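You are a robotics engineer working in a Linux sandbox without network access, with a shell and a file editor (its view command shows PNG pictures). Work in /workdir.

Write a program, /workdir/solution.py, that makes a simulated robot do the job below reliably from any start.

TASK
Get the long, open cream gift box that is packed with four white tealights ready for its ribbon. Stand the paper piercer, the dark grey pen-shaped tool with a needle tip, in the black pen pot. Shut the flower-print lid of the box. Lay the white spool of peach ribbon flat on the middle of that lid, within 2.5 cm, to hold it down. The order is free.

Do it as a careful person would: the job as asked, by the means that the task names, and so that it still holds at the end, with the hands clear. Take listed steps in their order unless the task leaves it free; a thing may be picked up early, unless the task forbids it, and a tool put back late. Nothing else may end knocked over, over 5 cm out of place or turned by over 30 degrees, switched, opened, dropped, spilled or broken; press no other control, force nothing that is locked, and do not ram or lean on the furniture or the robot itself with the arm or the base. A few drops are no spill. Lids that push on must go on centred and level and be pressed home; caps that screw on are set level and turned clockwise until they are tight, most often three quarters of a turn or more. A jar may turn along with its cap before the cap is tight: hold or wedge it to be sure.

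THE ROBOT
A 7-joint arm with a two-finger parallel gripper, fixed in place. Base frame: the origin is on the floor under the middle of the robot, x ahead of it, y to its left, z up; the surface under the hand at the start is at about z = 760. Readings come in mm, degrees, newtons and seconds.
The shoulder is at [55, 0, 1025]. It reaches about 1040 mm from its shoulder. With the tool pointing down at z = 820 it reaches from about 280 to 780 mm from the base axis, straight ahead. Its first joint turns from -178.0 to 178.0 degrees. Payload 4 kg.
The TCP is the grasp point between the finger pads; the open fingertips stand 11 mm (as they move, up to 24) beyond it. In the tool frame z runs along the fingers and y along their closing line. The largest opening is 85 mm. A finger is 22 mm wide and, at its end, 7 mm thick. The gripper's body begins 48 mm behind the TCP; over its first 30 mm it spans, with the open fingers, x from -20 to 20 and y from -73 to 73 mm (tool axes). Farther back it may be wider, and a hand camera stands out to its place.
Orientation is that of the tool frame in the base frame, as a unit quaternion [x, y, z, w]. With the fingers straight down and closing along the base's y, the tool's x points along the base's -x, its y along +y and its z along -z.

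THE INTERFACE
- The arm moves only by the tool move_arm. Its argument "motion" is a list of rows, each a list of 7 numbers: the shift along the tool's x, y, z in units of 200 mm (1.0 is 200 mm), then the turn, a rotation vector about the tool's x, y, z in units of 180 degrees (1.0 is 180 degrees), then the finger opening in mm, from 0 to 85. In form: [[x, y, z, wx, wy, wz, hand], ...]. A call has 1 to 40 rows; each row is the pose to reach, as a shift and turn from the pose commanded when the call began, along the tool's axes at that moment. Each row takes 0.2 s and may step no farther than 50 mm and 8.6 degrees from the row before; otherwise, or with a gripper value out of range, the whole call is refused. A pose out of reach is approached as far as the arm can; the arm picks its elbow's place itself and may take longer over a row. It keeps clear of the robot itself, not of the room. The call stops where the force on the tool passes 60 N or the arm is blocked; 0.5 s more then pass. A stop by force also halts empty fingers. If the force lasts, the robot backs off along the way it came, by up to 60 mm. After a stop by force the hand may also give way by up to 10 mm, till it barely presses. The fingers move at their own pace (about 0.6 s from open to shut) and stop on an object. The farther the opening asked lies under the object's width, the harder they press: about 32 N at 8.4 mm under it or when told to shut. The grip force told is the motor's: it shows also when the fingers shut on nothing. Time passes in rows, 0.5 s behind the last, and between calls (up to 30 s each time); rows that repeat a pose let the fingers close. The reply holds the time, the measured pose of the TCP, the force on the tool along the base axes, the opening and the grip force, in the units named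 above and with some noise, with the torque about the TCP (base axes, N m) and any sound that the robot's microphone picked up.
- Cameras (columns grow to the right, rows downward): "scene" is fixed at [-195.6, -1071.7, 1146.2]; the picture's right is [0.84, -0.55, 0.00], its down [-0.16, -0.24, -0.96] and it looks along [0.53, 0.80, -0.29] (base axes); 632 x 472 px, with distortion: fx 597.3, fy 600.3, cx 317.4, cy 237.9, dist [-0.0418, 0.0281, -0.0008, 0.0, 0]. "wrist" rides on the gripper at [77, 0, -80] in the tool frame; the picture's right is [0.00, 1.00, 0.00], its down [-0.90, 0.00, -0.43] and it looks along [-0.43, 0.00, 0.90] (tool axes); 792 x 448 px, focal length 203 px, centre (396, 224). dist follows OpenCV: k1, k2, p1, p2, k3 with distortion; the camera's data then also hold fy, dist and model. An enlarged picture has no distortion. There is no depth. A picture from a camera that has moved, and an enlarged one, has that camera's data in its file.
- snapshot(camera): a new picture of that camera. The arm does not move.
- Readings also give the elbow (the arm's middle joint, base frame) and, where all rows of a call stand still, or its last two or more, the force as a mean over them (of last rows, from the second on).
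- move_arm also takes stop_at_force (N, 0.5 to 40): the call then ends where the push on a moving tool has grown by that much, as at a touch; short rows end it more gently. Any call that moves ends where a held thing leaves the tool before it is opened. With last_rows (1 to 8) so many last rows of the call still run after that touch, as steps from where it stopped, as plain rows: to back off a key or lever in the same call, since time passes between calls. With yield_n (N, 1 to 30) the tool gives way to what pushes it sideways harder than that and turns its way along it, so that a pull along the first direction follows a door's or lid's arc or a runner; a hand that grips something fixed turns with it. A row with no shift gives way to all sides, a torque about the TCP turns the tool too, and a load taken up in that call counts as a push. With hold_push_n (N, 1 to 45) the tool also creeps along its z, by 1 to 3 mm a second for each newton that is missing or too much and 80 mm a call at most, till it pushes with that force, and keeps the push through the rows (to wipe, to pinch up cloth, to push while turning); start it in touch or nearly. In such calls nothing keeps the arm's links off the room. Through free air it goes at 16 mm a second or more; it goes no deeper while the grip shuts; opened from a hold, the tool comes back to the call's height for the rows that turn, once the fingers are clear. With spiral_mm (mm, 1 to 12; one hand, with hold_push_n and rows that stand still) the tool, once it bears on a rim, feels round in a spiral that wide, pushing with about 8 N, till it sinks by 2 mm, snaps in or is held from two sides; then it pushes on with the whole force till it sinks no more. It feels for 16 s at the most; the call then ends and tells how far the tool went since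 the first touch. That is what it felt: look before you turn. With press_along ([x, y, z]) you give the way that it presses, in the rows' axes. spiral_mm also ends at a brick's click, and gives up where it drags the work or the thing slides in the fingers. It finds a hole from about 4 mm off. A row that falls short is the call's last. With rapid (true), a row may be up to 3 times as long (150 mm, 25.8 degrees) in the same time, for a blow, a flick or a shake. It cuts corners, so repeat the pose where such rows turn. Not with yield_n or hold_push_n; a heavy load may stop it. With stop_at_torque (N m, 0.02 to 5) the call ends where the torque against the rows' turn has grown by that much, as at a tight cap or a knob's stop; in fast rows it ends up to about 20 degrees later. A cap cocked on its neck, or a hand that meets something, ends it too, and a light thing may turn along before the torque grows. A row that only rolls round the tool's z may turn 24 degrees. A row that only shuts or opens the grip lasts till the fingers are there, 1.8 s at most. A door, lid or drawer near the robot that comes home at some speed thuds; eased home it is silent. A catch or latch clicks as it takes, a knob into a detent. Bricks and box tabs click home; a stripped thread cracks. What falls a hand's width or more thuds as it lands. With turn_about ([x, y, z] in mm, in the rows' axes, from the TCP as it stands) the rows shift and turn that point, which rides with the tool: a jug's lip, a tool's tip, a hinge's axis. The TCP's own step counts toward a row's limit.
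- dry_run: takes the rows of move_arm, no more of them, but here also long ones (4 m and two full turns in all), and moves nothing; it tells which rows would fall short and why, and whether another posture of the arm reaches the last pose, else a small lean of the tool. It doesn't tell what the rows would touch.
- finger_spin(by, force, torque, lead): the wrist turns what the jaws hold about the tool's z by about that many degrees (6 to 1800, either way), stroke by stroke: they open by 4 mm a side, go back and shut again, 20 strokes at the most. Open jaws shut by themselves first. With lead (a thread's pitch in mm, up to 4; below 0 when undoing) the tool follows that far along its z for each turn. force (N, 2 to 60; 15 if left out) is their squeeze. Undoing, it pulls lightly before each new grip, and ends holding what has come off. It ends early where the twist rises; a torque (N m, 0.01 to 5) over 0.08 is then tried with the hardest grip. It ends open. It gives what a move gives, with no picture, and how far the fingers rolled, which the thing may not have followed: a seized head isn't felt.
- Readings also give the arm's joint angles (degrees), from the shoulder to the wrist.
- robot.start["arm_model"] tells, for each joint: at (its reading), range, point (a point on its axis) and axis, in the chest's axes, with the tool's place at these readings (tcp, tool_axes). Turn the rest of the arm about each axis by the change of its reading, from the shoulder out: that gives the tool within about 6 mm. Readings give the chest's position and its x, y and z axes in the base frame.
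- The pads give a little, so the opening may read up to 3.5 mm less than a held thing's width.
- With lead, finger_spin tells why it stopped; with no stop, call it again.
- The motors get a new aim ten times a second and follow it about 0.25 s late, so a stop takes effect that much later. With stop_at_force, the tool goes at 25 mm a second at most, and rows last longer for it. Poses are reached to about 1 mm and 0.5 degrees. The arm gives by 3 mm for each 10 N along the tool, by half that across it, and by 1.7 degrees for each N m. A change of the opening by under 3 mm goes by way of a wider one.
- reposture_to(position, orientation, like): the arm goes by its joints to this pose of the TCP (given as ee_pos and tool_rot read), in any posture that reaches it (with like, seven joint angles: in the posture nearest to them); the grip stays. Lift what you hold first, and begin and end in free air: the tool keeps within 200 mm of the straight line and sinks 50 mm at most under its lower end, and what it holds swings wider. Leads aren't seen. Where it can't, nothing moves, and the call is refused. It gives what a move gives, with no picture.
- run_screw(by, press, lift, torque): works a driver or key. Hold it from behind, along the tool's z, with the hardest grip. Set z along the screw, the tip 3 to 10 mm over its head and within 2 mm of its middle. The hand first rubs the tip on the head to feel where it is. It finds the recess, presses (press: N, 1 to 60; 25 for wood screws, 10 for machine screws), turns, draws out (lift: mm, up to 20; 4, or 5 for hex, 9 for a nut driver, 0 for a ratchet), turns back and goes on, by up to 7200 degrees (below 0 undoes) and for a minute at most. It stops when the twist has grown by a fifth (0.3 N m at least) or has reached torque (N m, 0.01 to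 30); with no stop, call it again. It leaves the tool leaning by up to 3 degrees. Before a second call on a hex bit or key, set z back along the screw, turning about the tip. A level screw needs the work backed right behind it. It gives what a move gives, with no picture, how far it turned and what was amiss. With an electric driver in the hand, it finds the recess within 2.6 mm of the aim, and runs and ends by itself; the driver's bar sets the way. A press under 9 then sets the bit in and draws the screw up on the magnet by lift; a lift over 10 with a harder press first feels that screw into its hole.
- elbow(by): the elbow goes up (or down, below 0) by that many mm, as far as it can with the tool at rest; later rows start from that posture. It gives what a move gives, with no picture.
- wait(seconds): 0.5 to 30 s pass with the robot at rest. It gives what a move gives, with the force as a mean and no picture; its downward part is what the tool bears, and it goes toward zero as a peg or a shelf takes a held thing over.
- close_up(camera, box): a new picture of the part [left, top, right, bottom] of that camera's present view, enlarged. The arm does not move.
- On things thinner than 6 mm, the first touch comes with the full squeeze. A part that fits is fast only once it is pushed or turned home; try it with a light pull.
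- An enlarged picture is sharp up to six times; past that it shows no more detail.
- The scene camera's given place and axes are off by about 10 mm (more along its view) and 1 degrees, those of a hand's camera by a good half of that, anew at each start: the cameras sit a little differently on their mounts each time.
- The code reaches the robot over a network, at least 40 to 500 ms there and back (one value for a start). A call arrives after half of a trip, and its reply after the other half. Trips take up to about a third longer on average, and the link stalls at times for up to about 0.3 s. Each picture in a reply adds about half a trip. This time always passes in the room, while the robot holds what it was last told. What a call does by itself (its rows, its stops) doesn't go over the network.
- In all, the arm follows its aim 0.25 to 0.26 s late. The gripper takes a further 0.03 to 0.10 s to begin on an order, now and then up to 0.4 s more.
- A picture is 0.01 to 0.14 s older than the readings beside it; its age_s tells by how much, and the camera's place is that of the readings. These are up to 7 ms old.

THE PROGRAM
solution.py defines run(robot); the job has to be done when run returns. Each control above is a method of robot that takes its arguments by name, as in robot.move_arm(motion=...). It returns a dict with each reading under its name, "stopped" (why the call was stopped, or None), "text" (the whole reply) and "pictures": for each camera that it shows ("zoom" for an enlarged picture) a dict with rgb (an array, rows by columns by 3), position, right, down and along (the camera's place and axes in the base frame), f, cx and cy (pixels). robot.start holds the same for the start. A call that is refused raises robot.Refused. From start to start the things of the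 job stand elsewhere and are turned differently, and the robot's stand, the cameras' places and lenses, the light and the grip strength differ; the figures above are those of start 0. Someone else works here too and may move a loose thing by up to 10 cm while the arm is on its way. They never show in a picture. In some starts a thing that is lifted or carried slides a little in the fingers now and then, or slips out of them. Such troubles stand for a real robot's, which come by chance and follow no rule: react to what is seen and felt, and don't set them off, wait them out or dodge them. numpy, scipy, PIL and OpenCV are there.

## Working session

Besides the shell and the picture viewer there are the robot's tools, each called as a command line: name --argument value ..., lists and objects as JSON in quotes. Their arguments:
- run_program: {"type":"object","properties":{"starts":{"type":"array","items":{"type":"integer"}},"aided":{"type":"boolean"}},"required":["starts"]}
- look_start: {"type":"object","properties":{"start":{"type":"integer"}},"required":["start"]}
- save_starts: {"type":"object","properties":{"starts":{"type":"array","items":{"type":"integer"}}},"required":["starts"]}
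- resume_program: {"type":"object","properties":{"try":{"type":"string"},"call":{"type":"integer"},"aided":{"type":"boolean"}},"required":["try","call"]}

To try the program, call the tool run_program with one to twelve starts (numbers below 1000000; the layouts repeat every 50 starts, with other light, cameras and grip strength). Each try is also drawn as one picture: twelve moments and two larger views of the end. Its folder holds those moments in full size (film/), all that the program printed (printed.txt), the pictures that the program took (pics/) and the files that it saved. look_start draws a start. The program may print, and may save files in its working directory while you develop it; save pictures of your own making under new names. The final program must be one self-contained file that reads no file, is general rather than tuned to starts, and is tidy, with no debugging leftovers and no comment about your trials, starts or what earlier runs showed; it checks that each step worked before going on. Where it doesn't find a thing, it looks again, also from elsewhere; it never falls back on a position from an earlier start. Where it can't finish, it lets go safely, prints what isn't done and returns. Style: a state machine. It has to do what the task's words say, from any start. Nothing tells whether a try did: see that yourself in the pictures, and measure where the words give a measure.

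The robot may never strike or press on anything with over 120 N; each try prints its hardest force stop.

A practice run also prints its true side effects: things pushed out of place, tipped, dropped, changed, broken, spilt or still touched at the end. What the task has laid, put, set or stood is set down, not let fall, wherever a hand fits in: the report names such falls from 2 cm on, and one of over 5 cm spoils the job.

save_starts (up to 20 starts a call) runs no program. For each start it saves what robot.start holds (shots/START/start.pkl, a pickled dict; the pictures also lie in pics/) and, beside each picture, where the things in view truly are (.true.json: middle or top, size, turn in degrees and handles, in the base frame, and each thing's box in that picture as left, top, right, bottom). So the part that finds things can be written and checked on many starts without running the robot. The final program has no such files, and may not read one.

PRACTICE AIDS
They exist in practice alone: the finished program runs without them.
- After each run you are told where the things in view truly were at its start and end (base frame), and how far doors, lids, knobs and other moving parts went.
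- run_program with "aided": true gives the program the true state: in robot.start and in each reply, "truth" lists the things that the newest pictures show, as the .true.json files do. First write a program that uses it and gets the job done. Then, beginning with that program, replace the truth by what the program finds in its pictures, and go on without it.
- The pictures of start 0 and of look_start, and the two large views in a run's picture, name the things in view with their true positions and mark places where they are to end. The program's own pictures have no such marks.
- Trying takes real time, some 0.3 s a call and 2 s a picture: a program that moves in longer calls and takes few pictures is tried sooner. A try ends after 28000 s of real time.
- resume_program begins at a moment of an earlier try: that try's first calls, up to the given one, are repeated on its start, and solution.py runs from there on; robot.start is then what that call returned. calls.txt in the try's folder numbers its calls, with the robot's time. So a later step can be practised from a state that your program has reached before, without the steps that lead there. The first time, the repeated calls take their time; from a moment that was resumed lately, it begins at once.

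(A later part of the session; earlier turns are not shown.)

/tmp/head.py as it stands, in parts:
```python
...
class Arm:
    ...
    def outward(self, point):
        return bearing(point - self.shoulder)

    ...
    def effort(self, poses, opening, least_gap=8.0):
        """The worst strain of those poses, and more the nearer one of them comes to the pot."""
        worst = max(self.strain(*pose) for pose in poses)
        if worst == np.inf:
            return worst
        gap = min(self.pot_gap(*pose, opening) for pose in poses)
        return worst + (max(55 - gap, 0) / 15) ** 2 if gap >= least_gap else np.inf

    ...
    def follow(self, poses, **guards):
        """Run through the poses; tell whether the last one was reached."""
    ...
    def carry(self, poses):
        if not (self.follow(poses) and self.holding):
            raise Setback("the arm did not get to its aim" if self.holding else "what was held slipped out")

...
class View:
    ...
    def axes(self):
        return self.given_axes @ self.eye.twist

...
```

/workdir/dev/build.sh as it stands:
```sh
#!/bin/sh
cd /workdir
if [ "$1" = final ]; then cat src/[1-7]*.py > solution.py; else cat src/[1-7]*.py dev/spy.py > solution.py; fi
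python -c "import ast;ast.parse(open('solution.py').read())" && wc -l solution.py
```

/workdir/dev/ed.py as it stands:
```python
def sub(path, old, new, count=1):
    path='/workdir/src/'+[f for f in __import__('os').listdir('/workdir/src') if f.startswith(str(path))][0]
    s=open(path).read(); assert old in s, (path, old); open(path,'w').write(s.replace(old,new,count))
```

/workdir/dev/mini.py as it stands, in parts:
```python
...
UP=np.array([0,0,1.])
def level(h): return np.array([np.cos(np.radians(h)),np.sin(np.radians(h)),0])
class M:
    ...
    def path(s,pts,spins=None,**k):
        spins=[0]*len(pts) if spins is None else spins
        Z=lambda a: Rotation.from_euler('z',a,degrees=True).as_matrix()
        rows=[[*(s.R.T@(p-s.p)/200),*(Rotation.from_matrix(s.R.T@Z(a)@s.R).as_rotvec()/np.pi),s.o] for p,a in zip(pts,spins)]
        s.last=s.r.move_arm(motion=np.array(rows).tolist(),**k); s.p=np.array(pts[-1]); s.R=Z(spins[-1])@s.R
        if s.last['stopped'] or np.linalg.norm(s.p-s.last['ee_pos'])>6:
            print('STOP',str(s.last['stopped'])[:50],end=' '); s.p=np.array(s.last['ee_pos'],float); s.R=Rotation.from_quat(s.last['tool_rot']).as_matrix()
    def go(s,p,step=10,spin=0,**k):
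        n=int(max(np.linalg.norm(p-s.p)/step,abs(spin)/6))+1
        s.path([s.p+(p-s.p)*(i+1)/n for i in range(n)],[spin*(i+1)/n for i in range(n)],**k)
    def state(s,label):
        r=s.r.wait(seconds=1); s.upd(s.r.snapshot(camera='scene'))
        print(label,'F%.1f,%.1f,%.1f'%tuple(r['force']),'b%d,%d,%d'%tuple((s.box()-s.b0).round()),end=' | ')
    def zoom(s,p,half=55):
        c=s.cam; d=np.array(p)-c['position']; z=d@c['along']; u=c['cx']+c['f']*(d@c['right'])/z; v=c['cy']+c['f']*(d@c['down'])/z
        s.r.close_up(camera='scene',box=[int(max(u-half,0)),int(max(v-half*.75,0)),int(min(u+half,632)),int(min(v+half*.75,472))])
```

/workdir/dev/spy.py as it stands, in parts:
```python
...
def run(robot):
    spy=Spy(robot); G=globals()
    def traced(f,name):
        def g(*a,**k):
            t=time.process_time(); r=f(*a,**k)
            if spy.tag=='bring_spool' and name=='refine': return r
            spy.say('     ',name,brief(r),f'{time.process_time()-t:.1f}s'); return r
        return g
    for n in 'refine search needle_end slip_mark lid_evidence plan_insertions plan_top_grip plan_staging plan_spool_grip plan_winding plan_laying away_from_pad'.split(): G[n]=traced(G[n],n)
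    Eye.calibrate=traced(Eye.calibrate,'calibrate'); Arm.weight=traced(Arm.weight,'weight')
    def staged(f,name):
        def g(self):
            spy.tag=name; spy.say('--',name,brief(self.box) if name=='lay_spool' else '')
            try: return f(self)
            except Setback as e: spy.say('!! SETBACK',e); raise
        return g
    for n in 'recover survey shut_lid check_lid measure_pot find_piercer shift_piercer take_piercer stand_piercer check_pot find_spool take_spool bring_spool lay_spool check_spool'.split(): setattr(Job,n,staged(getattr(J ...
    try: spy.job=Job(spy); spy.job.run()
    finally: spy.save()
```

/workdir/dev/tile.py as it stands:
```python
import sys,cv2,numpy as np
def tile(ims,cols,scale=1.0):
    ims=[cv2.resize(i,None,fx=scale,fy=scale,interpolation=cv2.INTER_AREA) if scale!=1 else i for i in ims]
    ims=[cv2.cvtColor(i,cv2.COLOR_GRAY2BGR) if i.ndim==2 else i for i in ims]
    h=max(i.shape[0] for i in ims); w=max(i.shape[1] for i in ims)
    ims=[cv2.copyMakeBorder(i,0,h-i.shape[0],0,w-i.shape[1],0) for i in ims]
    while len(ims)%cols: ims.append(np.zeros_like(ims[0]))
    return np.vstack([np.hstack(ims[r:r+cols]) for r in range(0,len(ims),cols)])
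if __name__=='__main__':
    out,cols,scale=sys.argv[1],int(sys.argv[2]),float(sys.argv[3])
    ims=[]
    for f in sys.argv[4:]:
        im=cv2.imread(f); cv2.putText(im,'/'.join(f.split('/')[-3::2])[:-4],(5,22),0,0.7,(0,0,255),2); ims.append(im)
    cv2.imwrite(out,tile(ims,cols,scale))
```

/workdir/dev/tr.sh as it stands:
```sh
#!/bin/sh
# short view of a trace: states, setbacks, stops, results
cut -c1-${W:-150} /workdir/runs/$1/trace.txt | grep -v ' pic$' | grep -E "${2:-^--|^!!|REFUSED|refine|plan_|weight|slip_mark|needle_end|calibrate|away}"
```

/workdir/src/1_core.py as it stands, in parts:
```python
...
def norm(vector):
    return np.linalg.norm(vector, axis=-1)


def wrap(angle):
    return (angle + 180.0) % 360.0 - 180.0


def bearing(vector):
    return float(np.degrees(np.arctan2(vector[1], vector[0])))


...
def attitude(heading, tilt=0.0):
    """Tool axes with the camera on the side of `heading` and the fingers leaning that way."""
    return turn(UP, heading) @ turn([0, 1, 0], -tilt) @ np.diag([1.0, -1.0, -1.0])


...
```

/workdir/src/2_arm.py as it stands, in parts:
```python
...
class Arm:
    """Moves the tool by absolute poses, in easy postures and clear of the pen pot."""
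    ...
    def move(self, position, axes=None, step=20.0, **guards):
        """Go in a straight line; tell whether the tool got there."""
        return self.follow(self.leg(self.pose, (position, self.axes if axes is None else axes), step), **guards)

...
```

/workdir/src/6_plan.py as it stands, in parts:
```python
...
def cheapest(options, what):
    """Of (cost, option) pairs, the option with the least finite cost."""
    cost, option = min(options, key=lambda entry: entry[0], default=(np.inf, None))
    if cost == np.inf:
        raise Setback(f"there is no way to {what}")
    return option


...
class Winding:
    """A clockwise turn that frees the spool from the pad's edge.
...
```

View /workdir/view/a.png

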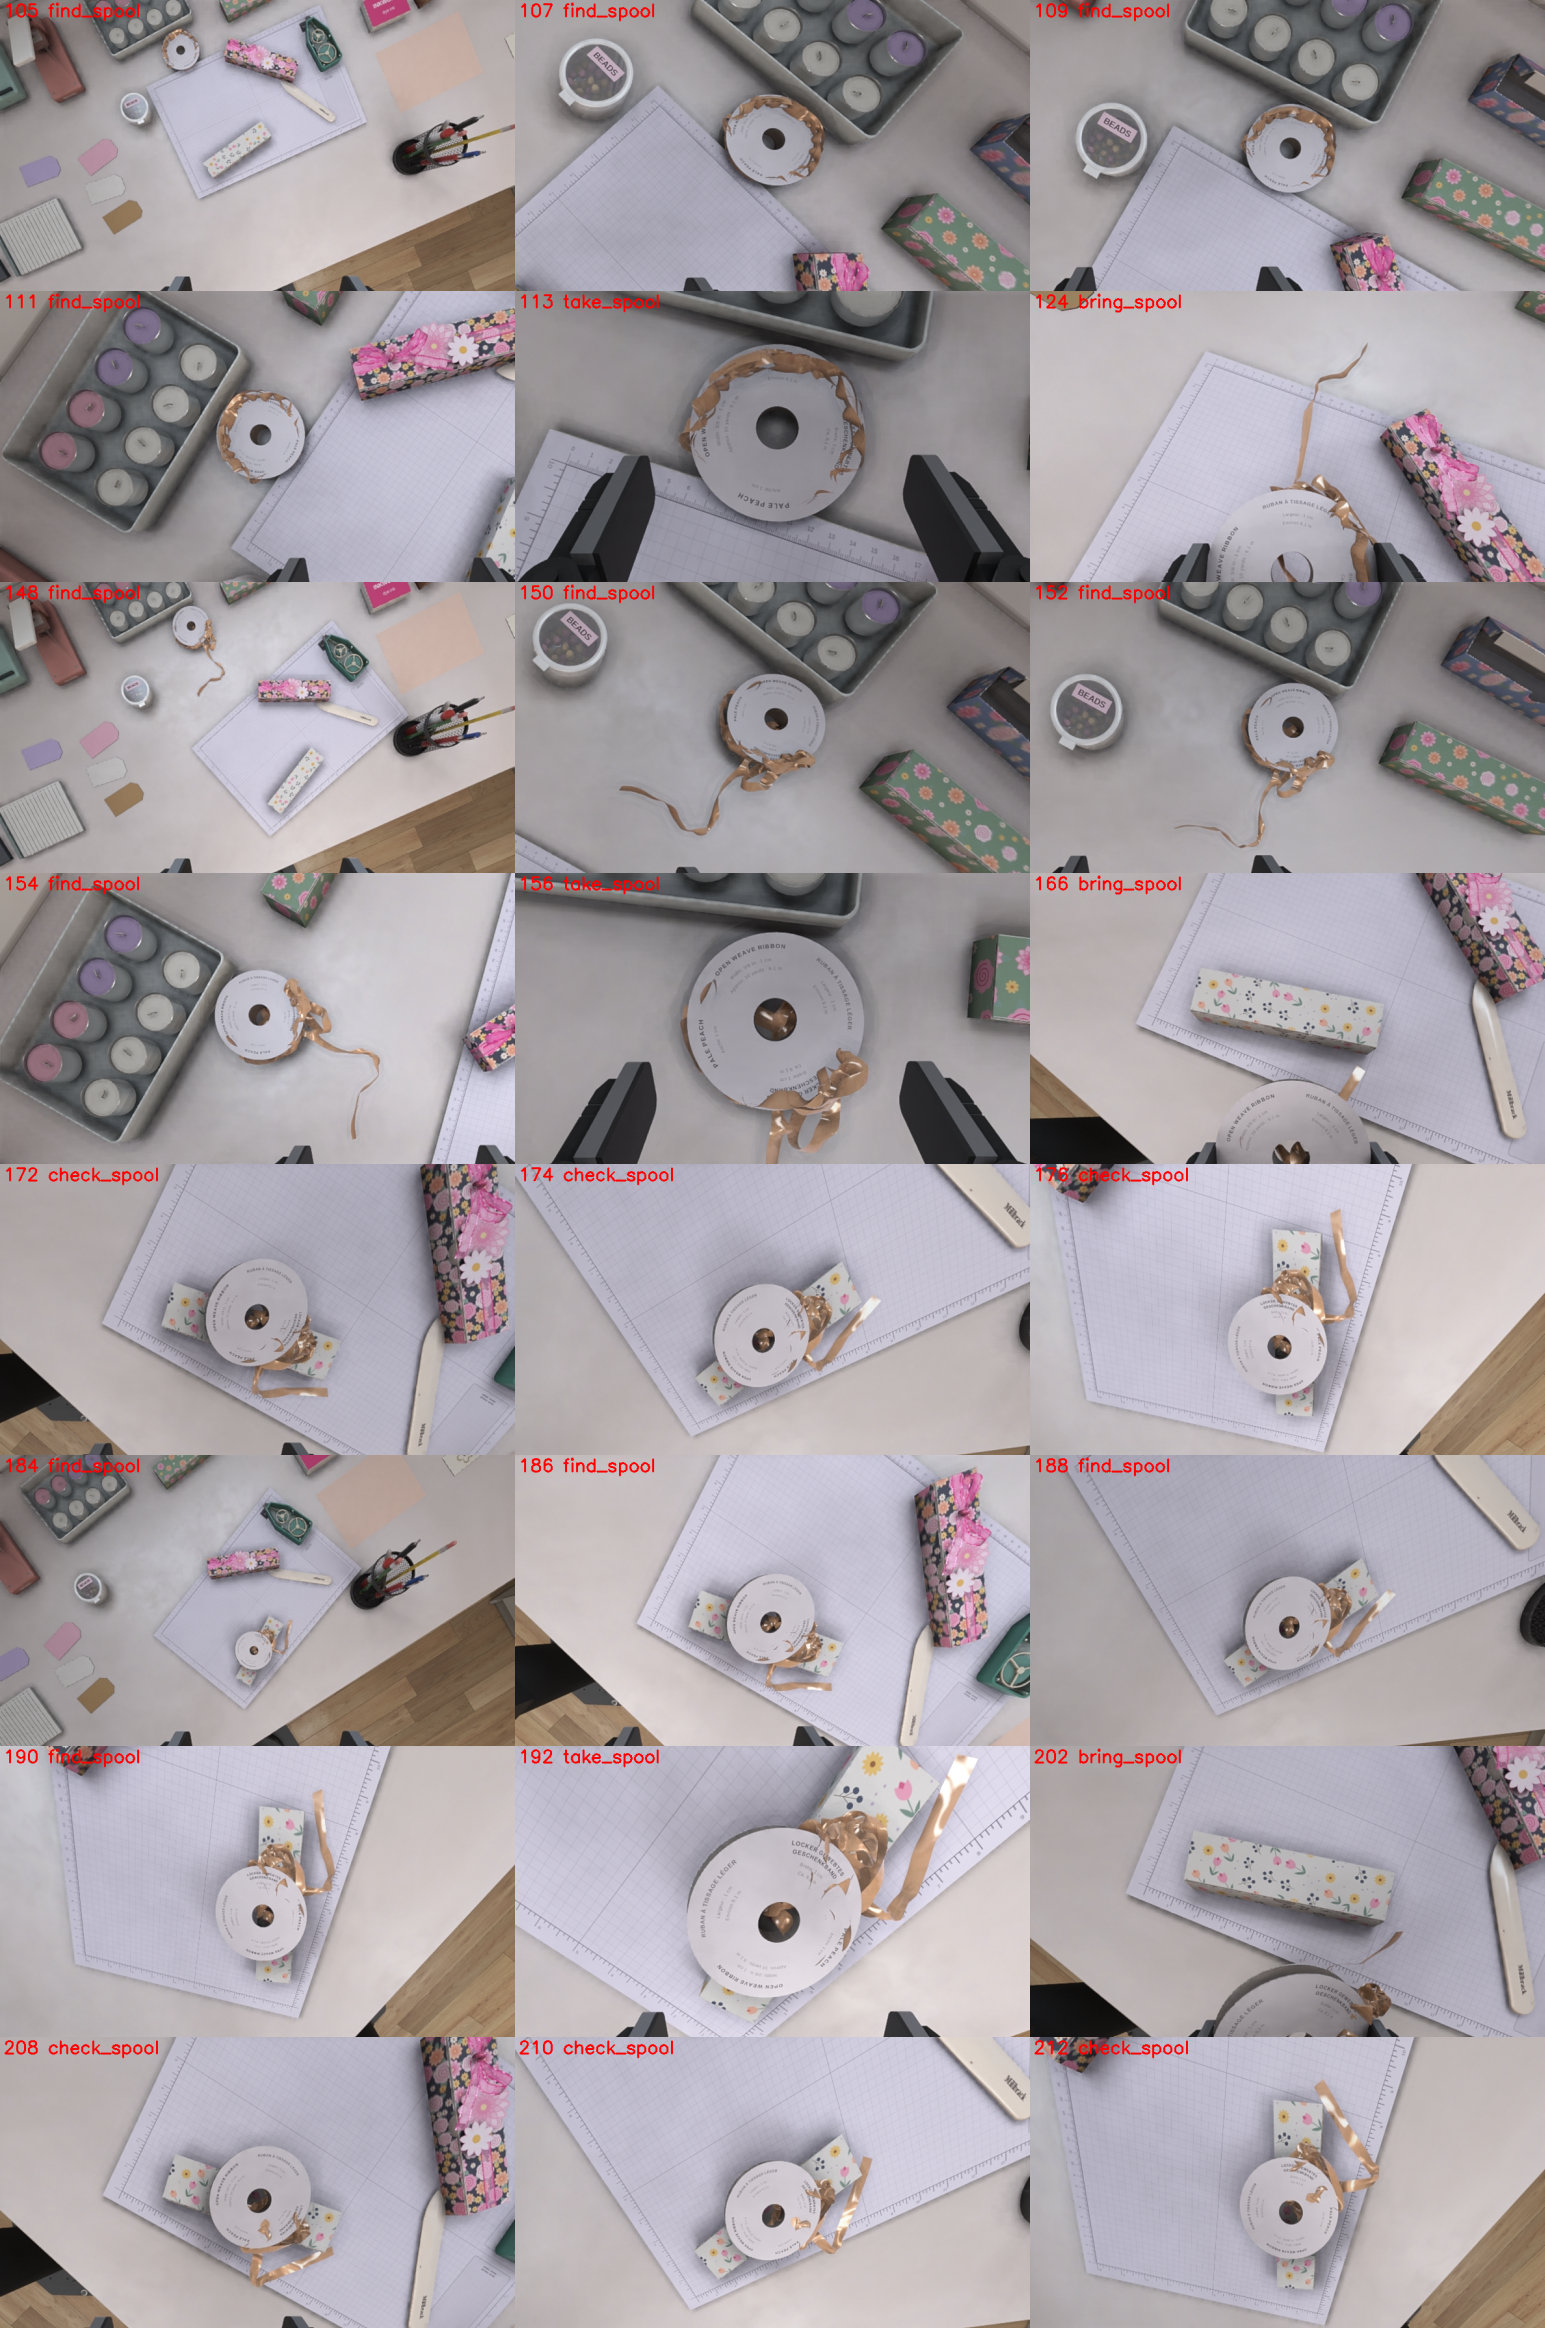

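```bash
cd /workdir && for r in runs/02[3-8]_*; do echo "$r: $(head -c 520 $r/printed.txt | tr '\n' ' ')"; done; ls runs | sed 's/_start/:/' | tr '\n' ' '
```

```text
runs/023_start9: edge 33.5 away 0 0 35 grip F [-1, 0, 3] box [0, 0] | room 14 w7 F [0, 1, 4] box [-3, -6] | w14 F [1, 1, 3] box [-3, -6] | up8 F [0, 1, 0] box [-3, -6] | up20 F [0, 0, 0] box [-3, -6] | up35 F [0, 0, 0] box [-2, -7] | up50 F [0, 1, 0] box [-2, -7] | in50 F [0, 0, -1] box [-2, -7] | in120 F [0, 0, 0] box [-2, -7] | in220 F [0, 0, -1] box [-2, -7] |  
runs/024_start5: edge 31.8 away -44 0 20 grip F [1, 0, 1] box [0, 0] | room 40 w20 F [0, 1, 0] box [1, -5] | STOP None w40 F [0, 0, 0] box [1, -5] | up8 F [0, 0, 0] box [1, -5] | up20 F [0, 2, 0] box [1, -5] | up35 F [-1, 0, -1] box [1, -5] | up50 F [0, -1, 0] box [1, -5] | in50 F [0, 0, 0] box [1, -5] | in120 F [1, 0, 1] box [1, -5] | in200 F [1, 1, 0] box [1, -5] |  
runs/024_start7: edge 35.3 away 44 180 0 grip F [1, 0, 3] box [0, 0] | room 40 w20 F [0, 0, 3] box [-2, 3] | w40 F [0, 0, 4] box [-2, 3] | up8 F [-1, 0, 0] box [-2, 3] | up20 F [0, -1, 0] box [-2, 3] | up35 F [0, 0, -1] box [-2, 3] | up50 F [0, 1, 0] box [-2, 3] | in50 F [0, 0, -2] box [-2, 3] | in120 F [1, 1, -2] box [-2, 3] | in200 F [0, 0, -1] box [-81, 3] |  
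runs/025_start13: edge 35.1 away 46 180 0 grip F0,0,1 b0,0 | room 40 w F1,-1,3 b6,3 | up F-2,0,-3 b8,2 | veer (15, 220) 40 F1,0,0 b49,4 | 70 F1,0,0 b49,4 | 100 F0,1,-1 b49,4 | 130 F0,0,0 b49,4 | 160 F0,0,0 b49,4 | 190 F0,0,0 b49,4 | 220 F0,0,0 b49,4 |  
runs/025_start5: edge 37.4 away -44 0 20 grip F1,0,2 b0,0 | room 40 w F1,0,0 b9,2 | up F1,0,0 b9,2 | veer (90, 220) 40 F0,1,0 b9,2 | 70 F0,0,-1 b9,2 | 100 F-1,0,-1 b9,2 | 130 F-1,1,1 b9,2 | 160 F2,0,0 b9,2 | 190 F0,-1,1 b9,2 | 220 F0,-1,-1 b9,1 |  
runs/025_start7: edge 38.1 away 46 180 5 grip F2,-1,4 b0,0 | room 40 w F1,-1,5 b-3,-3 | up F-1,0,0 b-3,-3 | veer (0, 220) 40 F-1,0,0 b-3,-3 | 70 F1,0,-1 b-3,-3 | 100 F-1,0,0 b-3,-3 | 130 F0,1,0 b-3,-3 | 160 F0,0,0 b-3,-3 | 190 F-1,0,0 b-3,-3 | 220 F0,0,1 b-3,-3 |  
runs/025_start9: edge 37.4 away 0 0 35 grip F-3,0,4 b0,0 | room 14 w F0,1,4 b5,2 | up F0,-1,-1 b5,2 | veer (75, 220) 40 F0,0,-1 b5,2 | 70 F0,0,0 b5,2 | 100 F-1,0,-1 b5,2 | 130 F0,-1,-1 b11,9 | 160 F-1,-1,0 b23,23 | 190 F-1,-2,-1 b37,42 | 220 F-2,0,-1 b48,61 |  
runs/026_start13: edge 35.1 away 46 180 0 grip F0,-1,2 b0,0,-1 | room 40 STOP stopped in row 17: the force on the tool changed by as much as was asked; the commanded pose now lies on the row's line, as far along as the tool got w F0,0,0 b21,1,-2 | up F0,1,-1 b30,2,-2 | 65 F-1,0,-2 b31,8,-2 | 85 F-1,0,-3 b30,8,11 | 105 F0,0,-3 b32,23,19 | 125 F-1,0,-3 b29,24,33 | 145 F0,0,-4 b26,24,47 | 165 F0,0,0 b27,24,18 | 185 F0,0,0 b27,24,18 | 205 F0,0,1 b27,24,18 | 225 F0,-1,-1 b27,24,18 |  
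runs/026_start7: edge 38.1 away 46 180 5 grip F2,-1,2 b0,0,1 | room 40 w F0,0,2 b-3,0,-1 | up F0,0,0 b-3,0,-1 | 65 F0,1,0 b-3,0,-1 | 85 F-1,0,-1 b-3,0,-1 | 105 F0,1,-1 b-3,0,-1 | 125 F0,0,0 b-3,0,-1 | 145 F0,0,0 b-3,0,-1 | 165 F1,0,-1 b-3,0,-1 | 185 F1,1,-1 b-3,0,-1 | 205 F1,0,0 b-3,0,-1 | 225 F1,0,0 b-3,0,-1 |  
runs/026_start9: edge 37.4 away 0 0 35 grip F0,1,1 b0,0,0 | room 14 w F0,2,0 b9,-1,0 | up F-1,-1,-4 b8,-1,9 | 65 F0,0,-4 b15,3,16 | 85 F0,1,-4 b17,5,21 | 105 F-1,0,-4 b32,8,2 | 125 F0,0,-4 b30,8,8 | 145 F-1,0,-4 b31,7,14 | 165 F-1,0,-4 b45,2,14 | 185 F0,0,-4 b42,3,19 | 205 F0,0,-4 b40,2,24 | 225 F0,0,-3 b-24,7,0 |  
runs/027_start13: edge 35.1 away 46 24 -150 10 grip F0,3,5 b0,0,-1 | -9.0 F-1,-2,3 b-3,13,-1 | -45.0 F1,-4,4 b-6,23,-1 | -81.0 F1,-3,5 b-7,25,-2 | -117.0 F-1,-3,6 b-11,33,-2 | -150.0 F-2,0,7 b-12,34,-2 | up25 F0,-1,-1 b-12,34,-2 | up50 F0,0,0 b-12,34,-2 | in60 F0,0,1 b-12,34,-2 | in120 F1,0,0 b-12,34,-2 | in180 F0,1,0 b-12,34,-2 | in240 F0,0,-1 b-12,34,-2 |  
runs/027_start5: edge 37.4 away -44 24 -55 30 grip F-2,-1,5 b0,0,-1 | 0.0 F-1,-2,3 b-3,9,-1 | -27.0 F0,-1,4 b-6,15,-1 | -54.0 F-2,0,5 b-6,15,-1 | up25 F0,-1,0 b-6,15,-1 | up50 F0,0,-1 b-6,15,-1 | in60 F0,1,1 b-6,15,-1 | in120 F0,-1,0 b-6,15,-1 | in180 F0,0,0 b-6,15,-1 | in240 F1,0,0 b-6,15,-1 |  
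runs/027_start7: edge 38.1 away 46 24 -150 0 grip F0,0,2 b0,0,0 | -9.0 F-1,-2,2 b-2,15,0 | -45.0 F0,0,4 b-4,27,-1 | -81.0 F0,0,4 b-4,28,-1 | -117.0 F-1,0,4 b-4,28,-1 | -150.0 F0,0,3 b-4,28,-1 | up25 F0,0,0 b-4,28,-1 | up50 F0,-1,0 b-4,28,-1 | in60 F1,1,-1 b-4,28,-1 | in120 F1,0,0 b-4,28,-1 | in180 F0,0,0 b-4,28,-1 | in240 F0,0,0 b-4,28,-1 |  
runs/028_start13: edge 35.1 away 46 24 -24 10 grip F0,0,1 b0,0,0 | STOP stopped in row 9: the force on the tool changed by as much as was asked; the commanded pose now lies on the row's line, as far along as the tool got 0 w82.5 F0,1,1 b4,1,-1 | 1 w82.9 F-3,-1,2 b7,-4,-1 | 2 w82.8 F0,-3,2 b0,19,-1 | up8 F0,0,-3 b-1,20,4 |  
runs/028_start7: edge 38.1 away 46 24 -24 0 grip F1,0,5 b0,0,0 | 0 w82.5 F-1,2,6 b4,11,0 | 1 w82.7 F-4,0,6 b3,26,0 | 2 w82.8 F-1,-2,7 b-6,50,0 | up8 F0,1,-4 b-5,50,1 |  
runs/028_start9: edge 37.4 away 0 24 -24 40 grip F0,-2,4 b0,0,0 | 0 w82.5 F0,1,3 b5,0,0 | 1 w82.4 F-1,-1,5 b2,8,0 | 2 w82.7 F0,-1,4 b3,8,0 | up8 F-1,-1,0 b3,8,0 | up25 F0,0,0 b3,8,0 | up50 F0,0,-1 b3,8,0 | in60 F0,-1,0 b2,8,0 | in120 F0,0,1 b-6,8,0 | in180 F0,0,0 b-6,8,0 | in240 F0,-1,0 b-6,8,0 |  
002:1 004:3 005:3 006:3 007:2 007:27 007:4 007:5 008:3 008:4 009:0 009:1 009:10 009:12 009:16 009:2 009:20 009:27 009:29 009:5 009:6 009:9 010:0 010:3 011:0 011:3 012:0 012:11 012:13 012:14 012:15 012:7 012:8 012:9 013:13 013:5 013:7 013:9 014:13 014:5 014:7 014:9 015:13 015:5 015:7 015:9 016:13 016:5 016:7 016:9 017:13 017:5 018:1 018:4 019:4 020:4 021:0 021:3 021:4 021:5 022:13 022:2 022:23 022:7 022:8 022:9 023:13 023:5 023:7 023:9 024:13 024:5 024:7 025:13 025:5 025:7 025:9 026:13 026:7 026:9 027:13 027:5 027:7 027:9 028:13 028:5 028:7 028:9 029:13 029:5 029:7 029:9 030:9 
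```

```bash
cd /workdir && cat dev/mini.py > solution.py && cat >> solution.py <<'E'
def run(robot):
    m=M(robot); inw=-np.array([*(m.p0[:2]-[55,0]),0]); inw/=np.linalg.norm(inw); snag=m.p0+inw*30-UP*40
    m.path([m.p0+inw*k+UP*k*0.15 for k in (90,220,220,220)],rapid=True); m.state('jerk'); m.zoom(snag+inw*100,90)
    m.go(m.p0+inw*340+UP*35); m.state('in340'); m.zoom(snag+inw*200,120)
    print()
E
sh dev/tr.sh 029_start5 '.' | sed -n '/-- take_spool/,/recover/p' | cut -c1-110 | head -20; cat runs/026_start13/calls.txt | awk '{print $1,$2,$3,$4}' | tail -52 | head -22 | tr '\n' ';'
```

```text
-- take_spool 
      away_from_pad [0.7, -0.7, 0.0] 0.0s
      plan_winding [SpoolGrip(heading=-26.00000000000002, tilt=40) Winding(sweep=88, roll=([-8.33590045, -8.63
112 move 9 t 271.2 [525.5, -617.5, 827.4] F [0.2, 0.2, -0.4] w 85.0 [-81, 65, -44, 69, 33, 23, 18] 
      refine <ribbon spool/spool [553.5, -629.9, 760.0] h0.0 L0.78> 0.0s
114 move 10 t 274.4 [525.6, -617.4, 782.8] F [0.5, 0.6, 1.3] w 85.0 [-81, 69, -42, 70, 34, 19, 18] 
115 move 8 t 276.7 [551.0, -629.3, 782.1] F [-0.2, 1.0, 0.5] w 85.0 [-78, 71, -43, 63, 33, 22, 19] 
116 move 6 t 278.9 [550.7, -630.2, 775.4] F [-0.1, 0.3, 1.1] w 85.0 [-78, 72, -43, 63, 33, 22, 19] stopped in 
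117 move 1 t 279.8 [550.9, -629.0, 776.4] F [0.7, 0.3, 0.3] w 85.0 [-78, 72, -42, 63, 33, 22, 19] 
118 move 3 t 281.4 [550.8, -628.9, 776.5] F [0.5, 0.7, 0.1] w 82.6 [-78, 72, -42, 63, 34, 22, 19] 
119 move 30 t 288.2 [545.5, -637.0, 776.5] F [0.6, -1.7, 0.0] w 82.6 [-34, 84, 38, 18, 1, 70, -79] 
120 move 5 t 289.9 [544.6, -636.0, 799.5] F [0.0, 0.0, -1.1] w 82.6 [-34, 82, 38, 19, 1, 71, -78] 
121 wait 0 t 292.2 [544.4, -636.3, 798.9] F [-1.3, 0.3, -0.2] w 82.6 [-34, 82, 38, 19, 1, 71, -78] 
      weight 0.200 0.0s
122 move 3 t 293.5 [545.7, -636.0, 826.2] F [0.3, 0.0, 0.0] w 82.6 [-34, 80, 38, 18, 1, 74, -76] 
-- bring_spool 
123 move 11 t 296.5 [448.2, -449.7, 846.3] F [1.2, -0.4, -0.8] w 82.6 [-22, 72, 42, 40, -4, 94, -114] 
!! SETBACK the shut box is no longer where it was
-- recover 
-- take_spool 
2 6.5 s reposture_to;3 8.0 s move_arm;4 8.2 s close_up;5 11.4 s move_arm;6 11.6 s close_up;7 13.8 s move_arm;8 14.0 s close_up;9 15.4 s move_arm;10 15.6 s close_up;11 19.7 s move_arm;12 22.4 s move_arm;13 24.5 s move_arm;14 26.9 s move_arm;15 27.8 s move_arm;16 29.3 s move_arm;17 31.0 s wait;18 31.1 s snapshot;19 39.9 s move_arm;20 48.6 s move_arm;21 52.8 s move_arm;22 54.4 s wait;23 54.6 s snapshot;
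```

resume_program --try "029_start9" --call 122 --aided true

```text
start 9: the program did not end by itself; ended at 272 s after 2 calls; force stops 0; side effects: the physics blew up; window sash2 is still touched; window handle2 is still touched; peach ribbon is still touched; piercer does not stay where it was left; pressed on window with the arm or base; picture: runs/031_start9/film.png
truly, at the start (base frame, mm): paper piercer middle [730.0, -265.0, 771.0], turned -63.0 degrees; pen pot top [463.0, -578.0, 764.0], turned -168.0 degrees; flowered gift box lid middle [665.0, -207.0, 806.0], turned to 110.7 degrees (shut 0.0, open 135.0); peach ribbon spool middle [892.0, -187.0, 766.0], turned 2.0 degrees; tealight middle [636.0, -193.0, 773.0], turned -23.0 degrees; tealight middle [643.0, -230.0, 773.0], turned 44.0 degrees; flowered gift box middle [639.0, -212.0, 775.0], turned -79.0 degrees; tealight middle [629.0, -156.0, 773.0], turned -90.0 degrees; tealight middle [650.0, -268.0, 773.0], turned 111.0 degrees; grid pad middle [719.0, -297.0, 763.0], turned -90.0 degrees; pencil middle [472.0, -548.0, 849.0], turned -106.0 degrees; bone folder middle [678.0, -406.0, 768.0], turned -148.0 degrees; pen middle [443.0, -557.0, 835.0], turned -48.0 degrees; marker pen middle [480.0, -577.0, 831.0], turned -62.0 degrees; pen middle [435.0, -583.0, 835.0], turned 14.0 degrees; finished gift middle [795.0, -341.0, 782.0], turned -131.0 degrees
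truly, parts that move: flowered gift box lid turns from 0 (shut) to 135 (open) degrees: 110.7 at the start, -0 to 110.7 on the way, 0 at the end; green gift box lid turns from 0 (shut) to 135 (open) degrees: -0 at the start, -0 to -0 on the way, -0 at the end
STOP stopped in row 1: the simulation cannot go on; the
```

```bash
cd /workdir && cat src/1_core.py src/2_arm.py dev/mini.py > solution.py && cat >> solution.py <<'E'
def run(robot):
    m=M(robot); arm=Arm(robot); arm.opening=72; arm.pot=np.array([463,-578,760.])
    print(arm.upper_arm,arm.forearm,arm.hand_length)
    p0,a0=arm.pose; away=level(0)
    for k,h,t in ((0,-15,45),(30,-12,52),(60,-12,60),(90,-12,70),(110,-12,78)):
        ok=arm.move(p0+away*k,attitude(h,t),step=8); m.state(f'{k} {ok} {arm.reading["joint angles"][3]}'); m.zoom(p0+away*(k/2-30)-UP*40,70)
    arm.move(p0,attitude(-15,45),step=15)
    for k in (50,90,130):
        arm.move(p0-away*k,step=10); m.state(f'in{k}'); 
    m.zoom(p0-away*80-UP*40,70)
    print()
E
```

```text
(no output)
```

resume_program --try "029_start9" --call 122 --aided true

```text
start 9: the program ran to its end; ended at 304 s after 32 calls; force stops 0; side effects: peach spool is still touched; picture: runs/032_start9/film.png
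truly, at the start (base frame, mm): paper piercer middle [730.0, -265.0, 771.0], turned -63.0 degrees; pen pot top [463.0, -578.0, 764.0], turned -168.0 degrees; flowered gift box lid middle [665.0, -207.0, 806.0], turned to 110.7 degrees (shut 0.0, open 135.0); peach ribbon spool middle [892.0, -187.0, 766.0], turned 2.0 degrees; tealight middle [636.0, -193.0, 773.0], turned -23.0 degrees; tealight middle [643.0, -230.0, 773.0], turned 44.0 degrees; flowered gift box middle [639.0, -212.0, 775.0], turned -79.0 degrees; tealight middle [629.0, -156.0, 773.0], turned -90.0 degrees; tealight middle [650.0, -268.0, 773.0], turned 111.0 degrees; grid pad middle [719.0, -297.0, 763.0], turned -90.0 degrees; pencil middle [472.0, -548.0, 849.0], turned -106.0 degrees; bone folder middle [678.0, -406.0, 768.0], turned -148.0 degrees; pen middle [443.0, -557.0, 835.0], turned -48.0 degrees; marker pen middle [480.0, -577.0, 831.0], turned -62.0 degrees; pen middle [435.0, -583.0, 835.0], turned 14.0 degrees; finished gift middle [795.0, -341.0, 782.0], turned -131.0 degrees
truly, at the end (base frame, mm): paper piercer middle [467.0, -585.0, 819.0], turned 10.0 degrees; pen pot top [463.0, -578.0, 764.0], turned -168.0 degrees; flowered gift box lid middle [627.0, -207.0, 784.0], turned to -0.0 degrees (shut 0.0, open 135.0); peach ribbon spool middle [762.0, -210.0, 814.0], turned -30.0 degrees; ribbon middle [767.0, -208.0, 808.0], its own corners [[738.0, -233.0, 816.0], [740.0, -234.0, 808.0], [854.0, -198.0, 771.0], [852.0, -207.0, 769.0]], 38% lying open; grid pad middle [710.0, -291.0, 762.0], turned -89.0 degrees; finished gift middle [787.0, -334.0, 782.0], turned -130.0 degrees; flowered gift box middle [630.0, -207.0, 774.0], turned -78.0 degrees; bead pot lid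 middle [810.0, -42.0, 784.0], turned -90.0 degrees; bead pot middle [813.0, -42.0, 773.0], turned -90.0 degrees; tealight middle [974.0, -210.0, 771.0], turned 112.0 degrees; tealight middle [974.0, -164.0, 771.0], turned 46.0 degrees; bone folder middle [672.0, -400.0, 768.0], turned -147.0 degrees; tealight middle [973.0, -118.0, 771.0], turned -21.0 degrees; green gift box lid middle [933.0, -390.0, 779.0], turned to -0.0 degrees (shut 0.0, open 135.0); green gift box middle [935.0, -390.0, 769.0], turned -87.0 degrees
truly, parts that move: flowered gift box lid turns from 0 (shut) to 135 (open) degrees: 110.7 at the start, -0 to 110.7 on the way, -0 at the end; green gift box lid turns from 0 (shut) to 135 (open) degrees: -0 at the start, -0 to -0 on the way, -0 at the end; blue gift box lid turns from 0 (shut) to 135 (open) degrees: 30.6 at the start, 30.6 to 30.6 on the way, 30.6 at the end
420.7405495076508 314.4491214807254 309.50003231017604
0 True 60.4 F0.4,0.9,-0.9 b0,0,0 | 30 True 58.8 F-1.6,0.6,0.2 b0,0,0 | 60 True 56.3 F-0.3,0.1,-0.6 b0,0,0 | 90 True 52.2 F-0.3,-0.8,-0.1 b0,0,0 | 110 True 46.6 F0.3,-1.3,-0.2 b0,0,0 | in50 F-0.8,0.1,0.9 b0,0,0 | in90 F0.8,0.1,-0.6 b0,0,0 | in130 F-0.5,0.1,-0.7 b0,0,0 |
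```

```bash
cd /workdir && python dev/tile.py view/b.png 3 0.8 runs/032_start9/pics/*zoom.png
```

```text
(no output)
```

View /workdir/view/b.png

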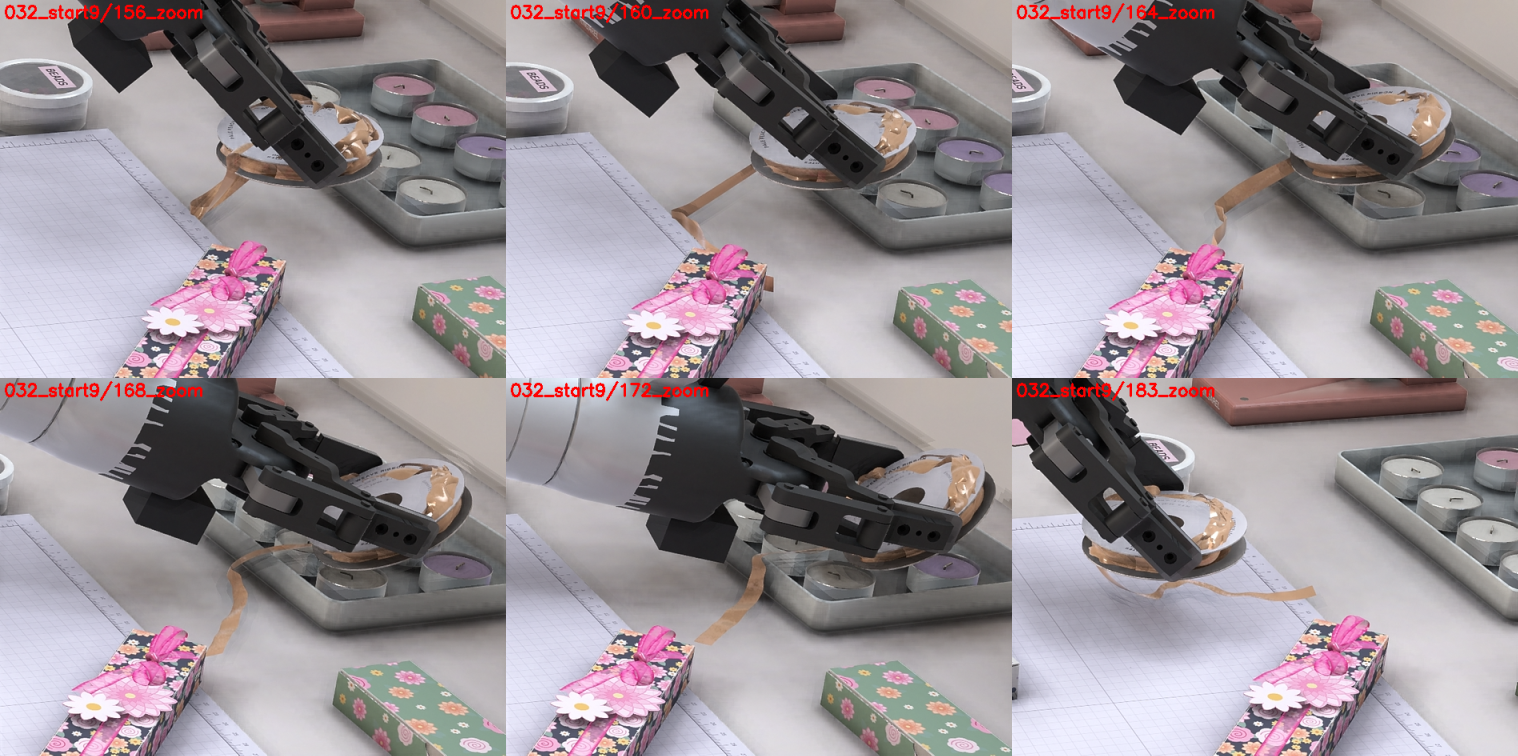

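```bash
cd /workdir && cat > /tmp/e.py <<'E'
import sys; sys.path.insert(0,'/workdir/dev')
from ed import sub
sub(6,"""            winding = Winding(skew + end, np.cross(away, UP) * roll, away * draw)
            cost =""","""            winding = Winding(skew + end, np.cross(away, UP) * roll, away * draw)
            if wrap(grip.heading - arm.outward(spool.foot)) - winding.sweep < -WRIST_TURN:
                continue
            cost =""")
sub(6,"""def plan_lid_view(""",'''def plan_draw(arm, grip, away):
    """Poses that draw the raised spool far off the pad's edge; the hand may lean further to gain reach."""
    heading, options = bearing(arm.axes[:, 1]) + 90, []
    for length, veer, swing, lean in product(range(20, 161, 20), (0, -20, 20), range(0, 91, 15), range(0, 31, 10)):
        end = (arm.position + level(bearing(away) + veer) * length,
               attitude(heading + swing, min(grip.tilt + lean, 70)))
        cost = arm.effort([end], OPEN)
        if cost < np.inf:
            cost += arm.effort(arm.leg(arm.pose, end, 60, 30), OPEN)
        options.append((cost / 2 + (160 - length) / 20 + (veer / 18) ** 2 + swing / 60 + lean / 20, end))
    return arm.leg(arm.pose, cheapest(options, "draw the ribbon out"), 5)


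def plan_lid_view(''')
sub(1,"""OPEN = 85.0
""","""OPEN = 85.0
WRIST_TURN = 145.0                  # either way from the plain posture, whatever the elbow does
""")
sub(7,"""        arm.carry(arm.leg(arm.pose, (arm.position + UP * (CLUTTER_HEIGHT - 18), arm.axes), 10))
        failed.pop()
""","""        arm.carry(arm.leg(arm.pose, (arm.position + UP * (CLUTTER_HEIGHT - 18), arm.axes), 10))
        if away is not None:
            arm.follow(plan_draw(arm, self.spool_grip, away), stop_at_force=8)
        failed.pop()
""")
E
python /tmp/e.py && sed -i 's/plan_winding plan_laying/plan_winding plan_draw plan_laying/' dev/spy.py && sh dev/build.sh && cat /tmp/t4.py
```

```text
1649 solution.py
import sys,time; sys.path.insert(0,'/workdir/dev')
from off import *
for run in ('022_start9','022_start13','021_start5','022_start7'):
    d,arm,eye,views=new_session(run)
    F=[e['n'] for e in d['log'] if e['tag']=='find_spool']
    ov=views(F[0]); vs=views(*F[1:4])
    pv=views('measure_pot')[:3]; c={'9':(463,-578),'3':(214,-444),'5':(128,-496),'7':(55,-529)}[run[-1]]; arm.pot=np.array([*c,760.])
    s0={'9':(892,-187),'3':(515,-438),'5':(551,-630),'7':(450,-441)}[run[-1]]
    spool=refine(Sighting(SPOOL,np.array([*s0,760.]),0),vs); spool.foot[2]=760
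    pad=refine(search(PAD,ov,at_height(spool.foot*.5+np.array({'9':(719,-297,0)}.get(run[-1],(330,-640,0)))*.5,760),250,5.0)[0],ov,2.0)
    near=TableMap(vs,spool.foot,140,2.0,0.16); near.mark(bare=apart(near.points,spool.foot)<SPOOL_RADIUS+9)
    away=away_from_pad(pad,spool,2); t=time.process_time()
    g,w=plan_winding(arm,near,pad,spool,away,[])
    print(run,'edge %.1f'%beyond_pad(pad,spool.foot),'skew',round(g.heading-bearing(away)),g.tilt,w.sweep,norm(w.roll),norm(w.draw),'%.1fs'%(time.process_time()-t))
    for side,skew in product((0,180),(18,0,-18)):
        c=[(spool_grip_cost(arm,near,pad,spool,SpoolGrip(bearing(away)+side+skew,t),[]),t) for t in range(0,56,5)]
        print('   ',side,skew,np.round(min(c),2),end='')
    print()
    for roll in (0,25):
        w2=Winding(138,np.cross(away,UP)*roll,away*8); g2=SpoolGrip(bearing(away)+198,0)
        print('   ',[round(float(near.crowding(placed_hand(p,OPEN),-3)),1) for p in w2.poses(g2,spool.foot,20)],near.crowding(ring(spool.foot + w2.shift(90), SPOOL_RADIUS), -3))
```

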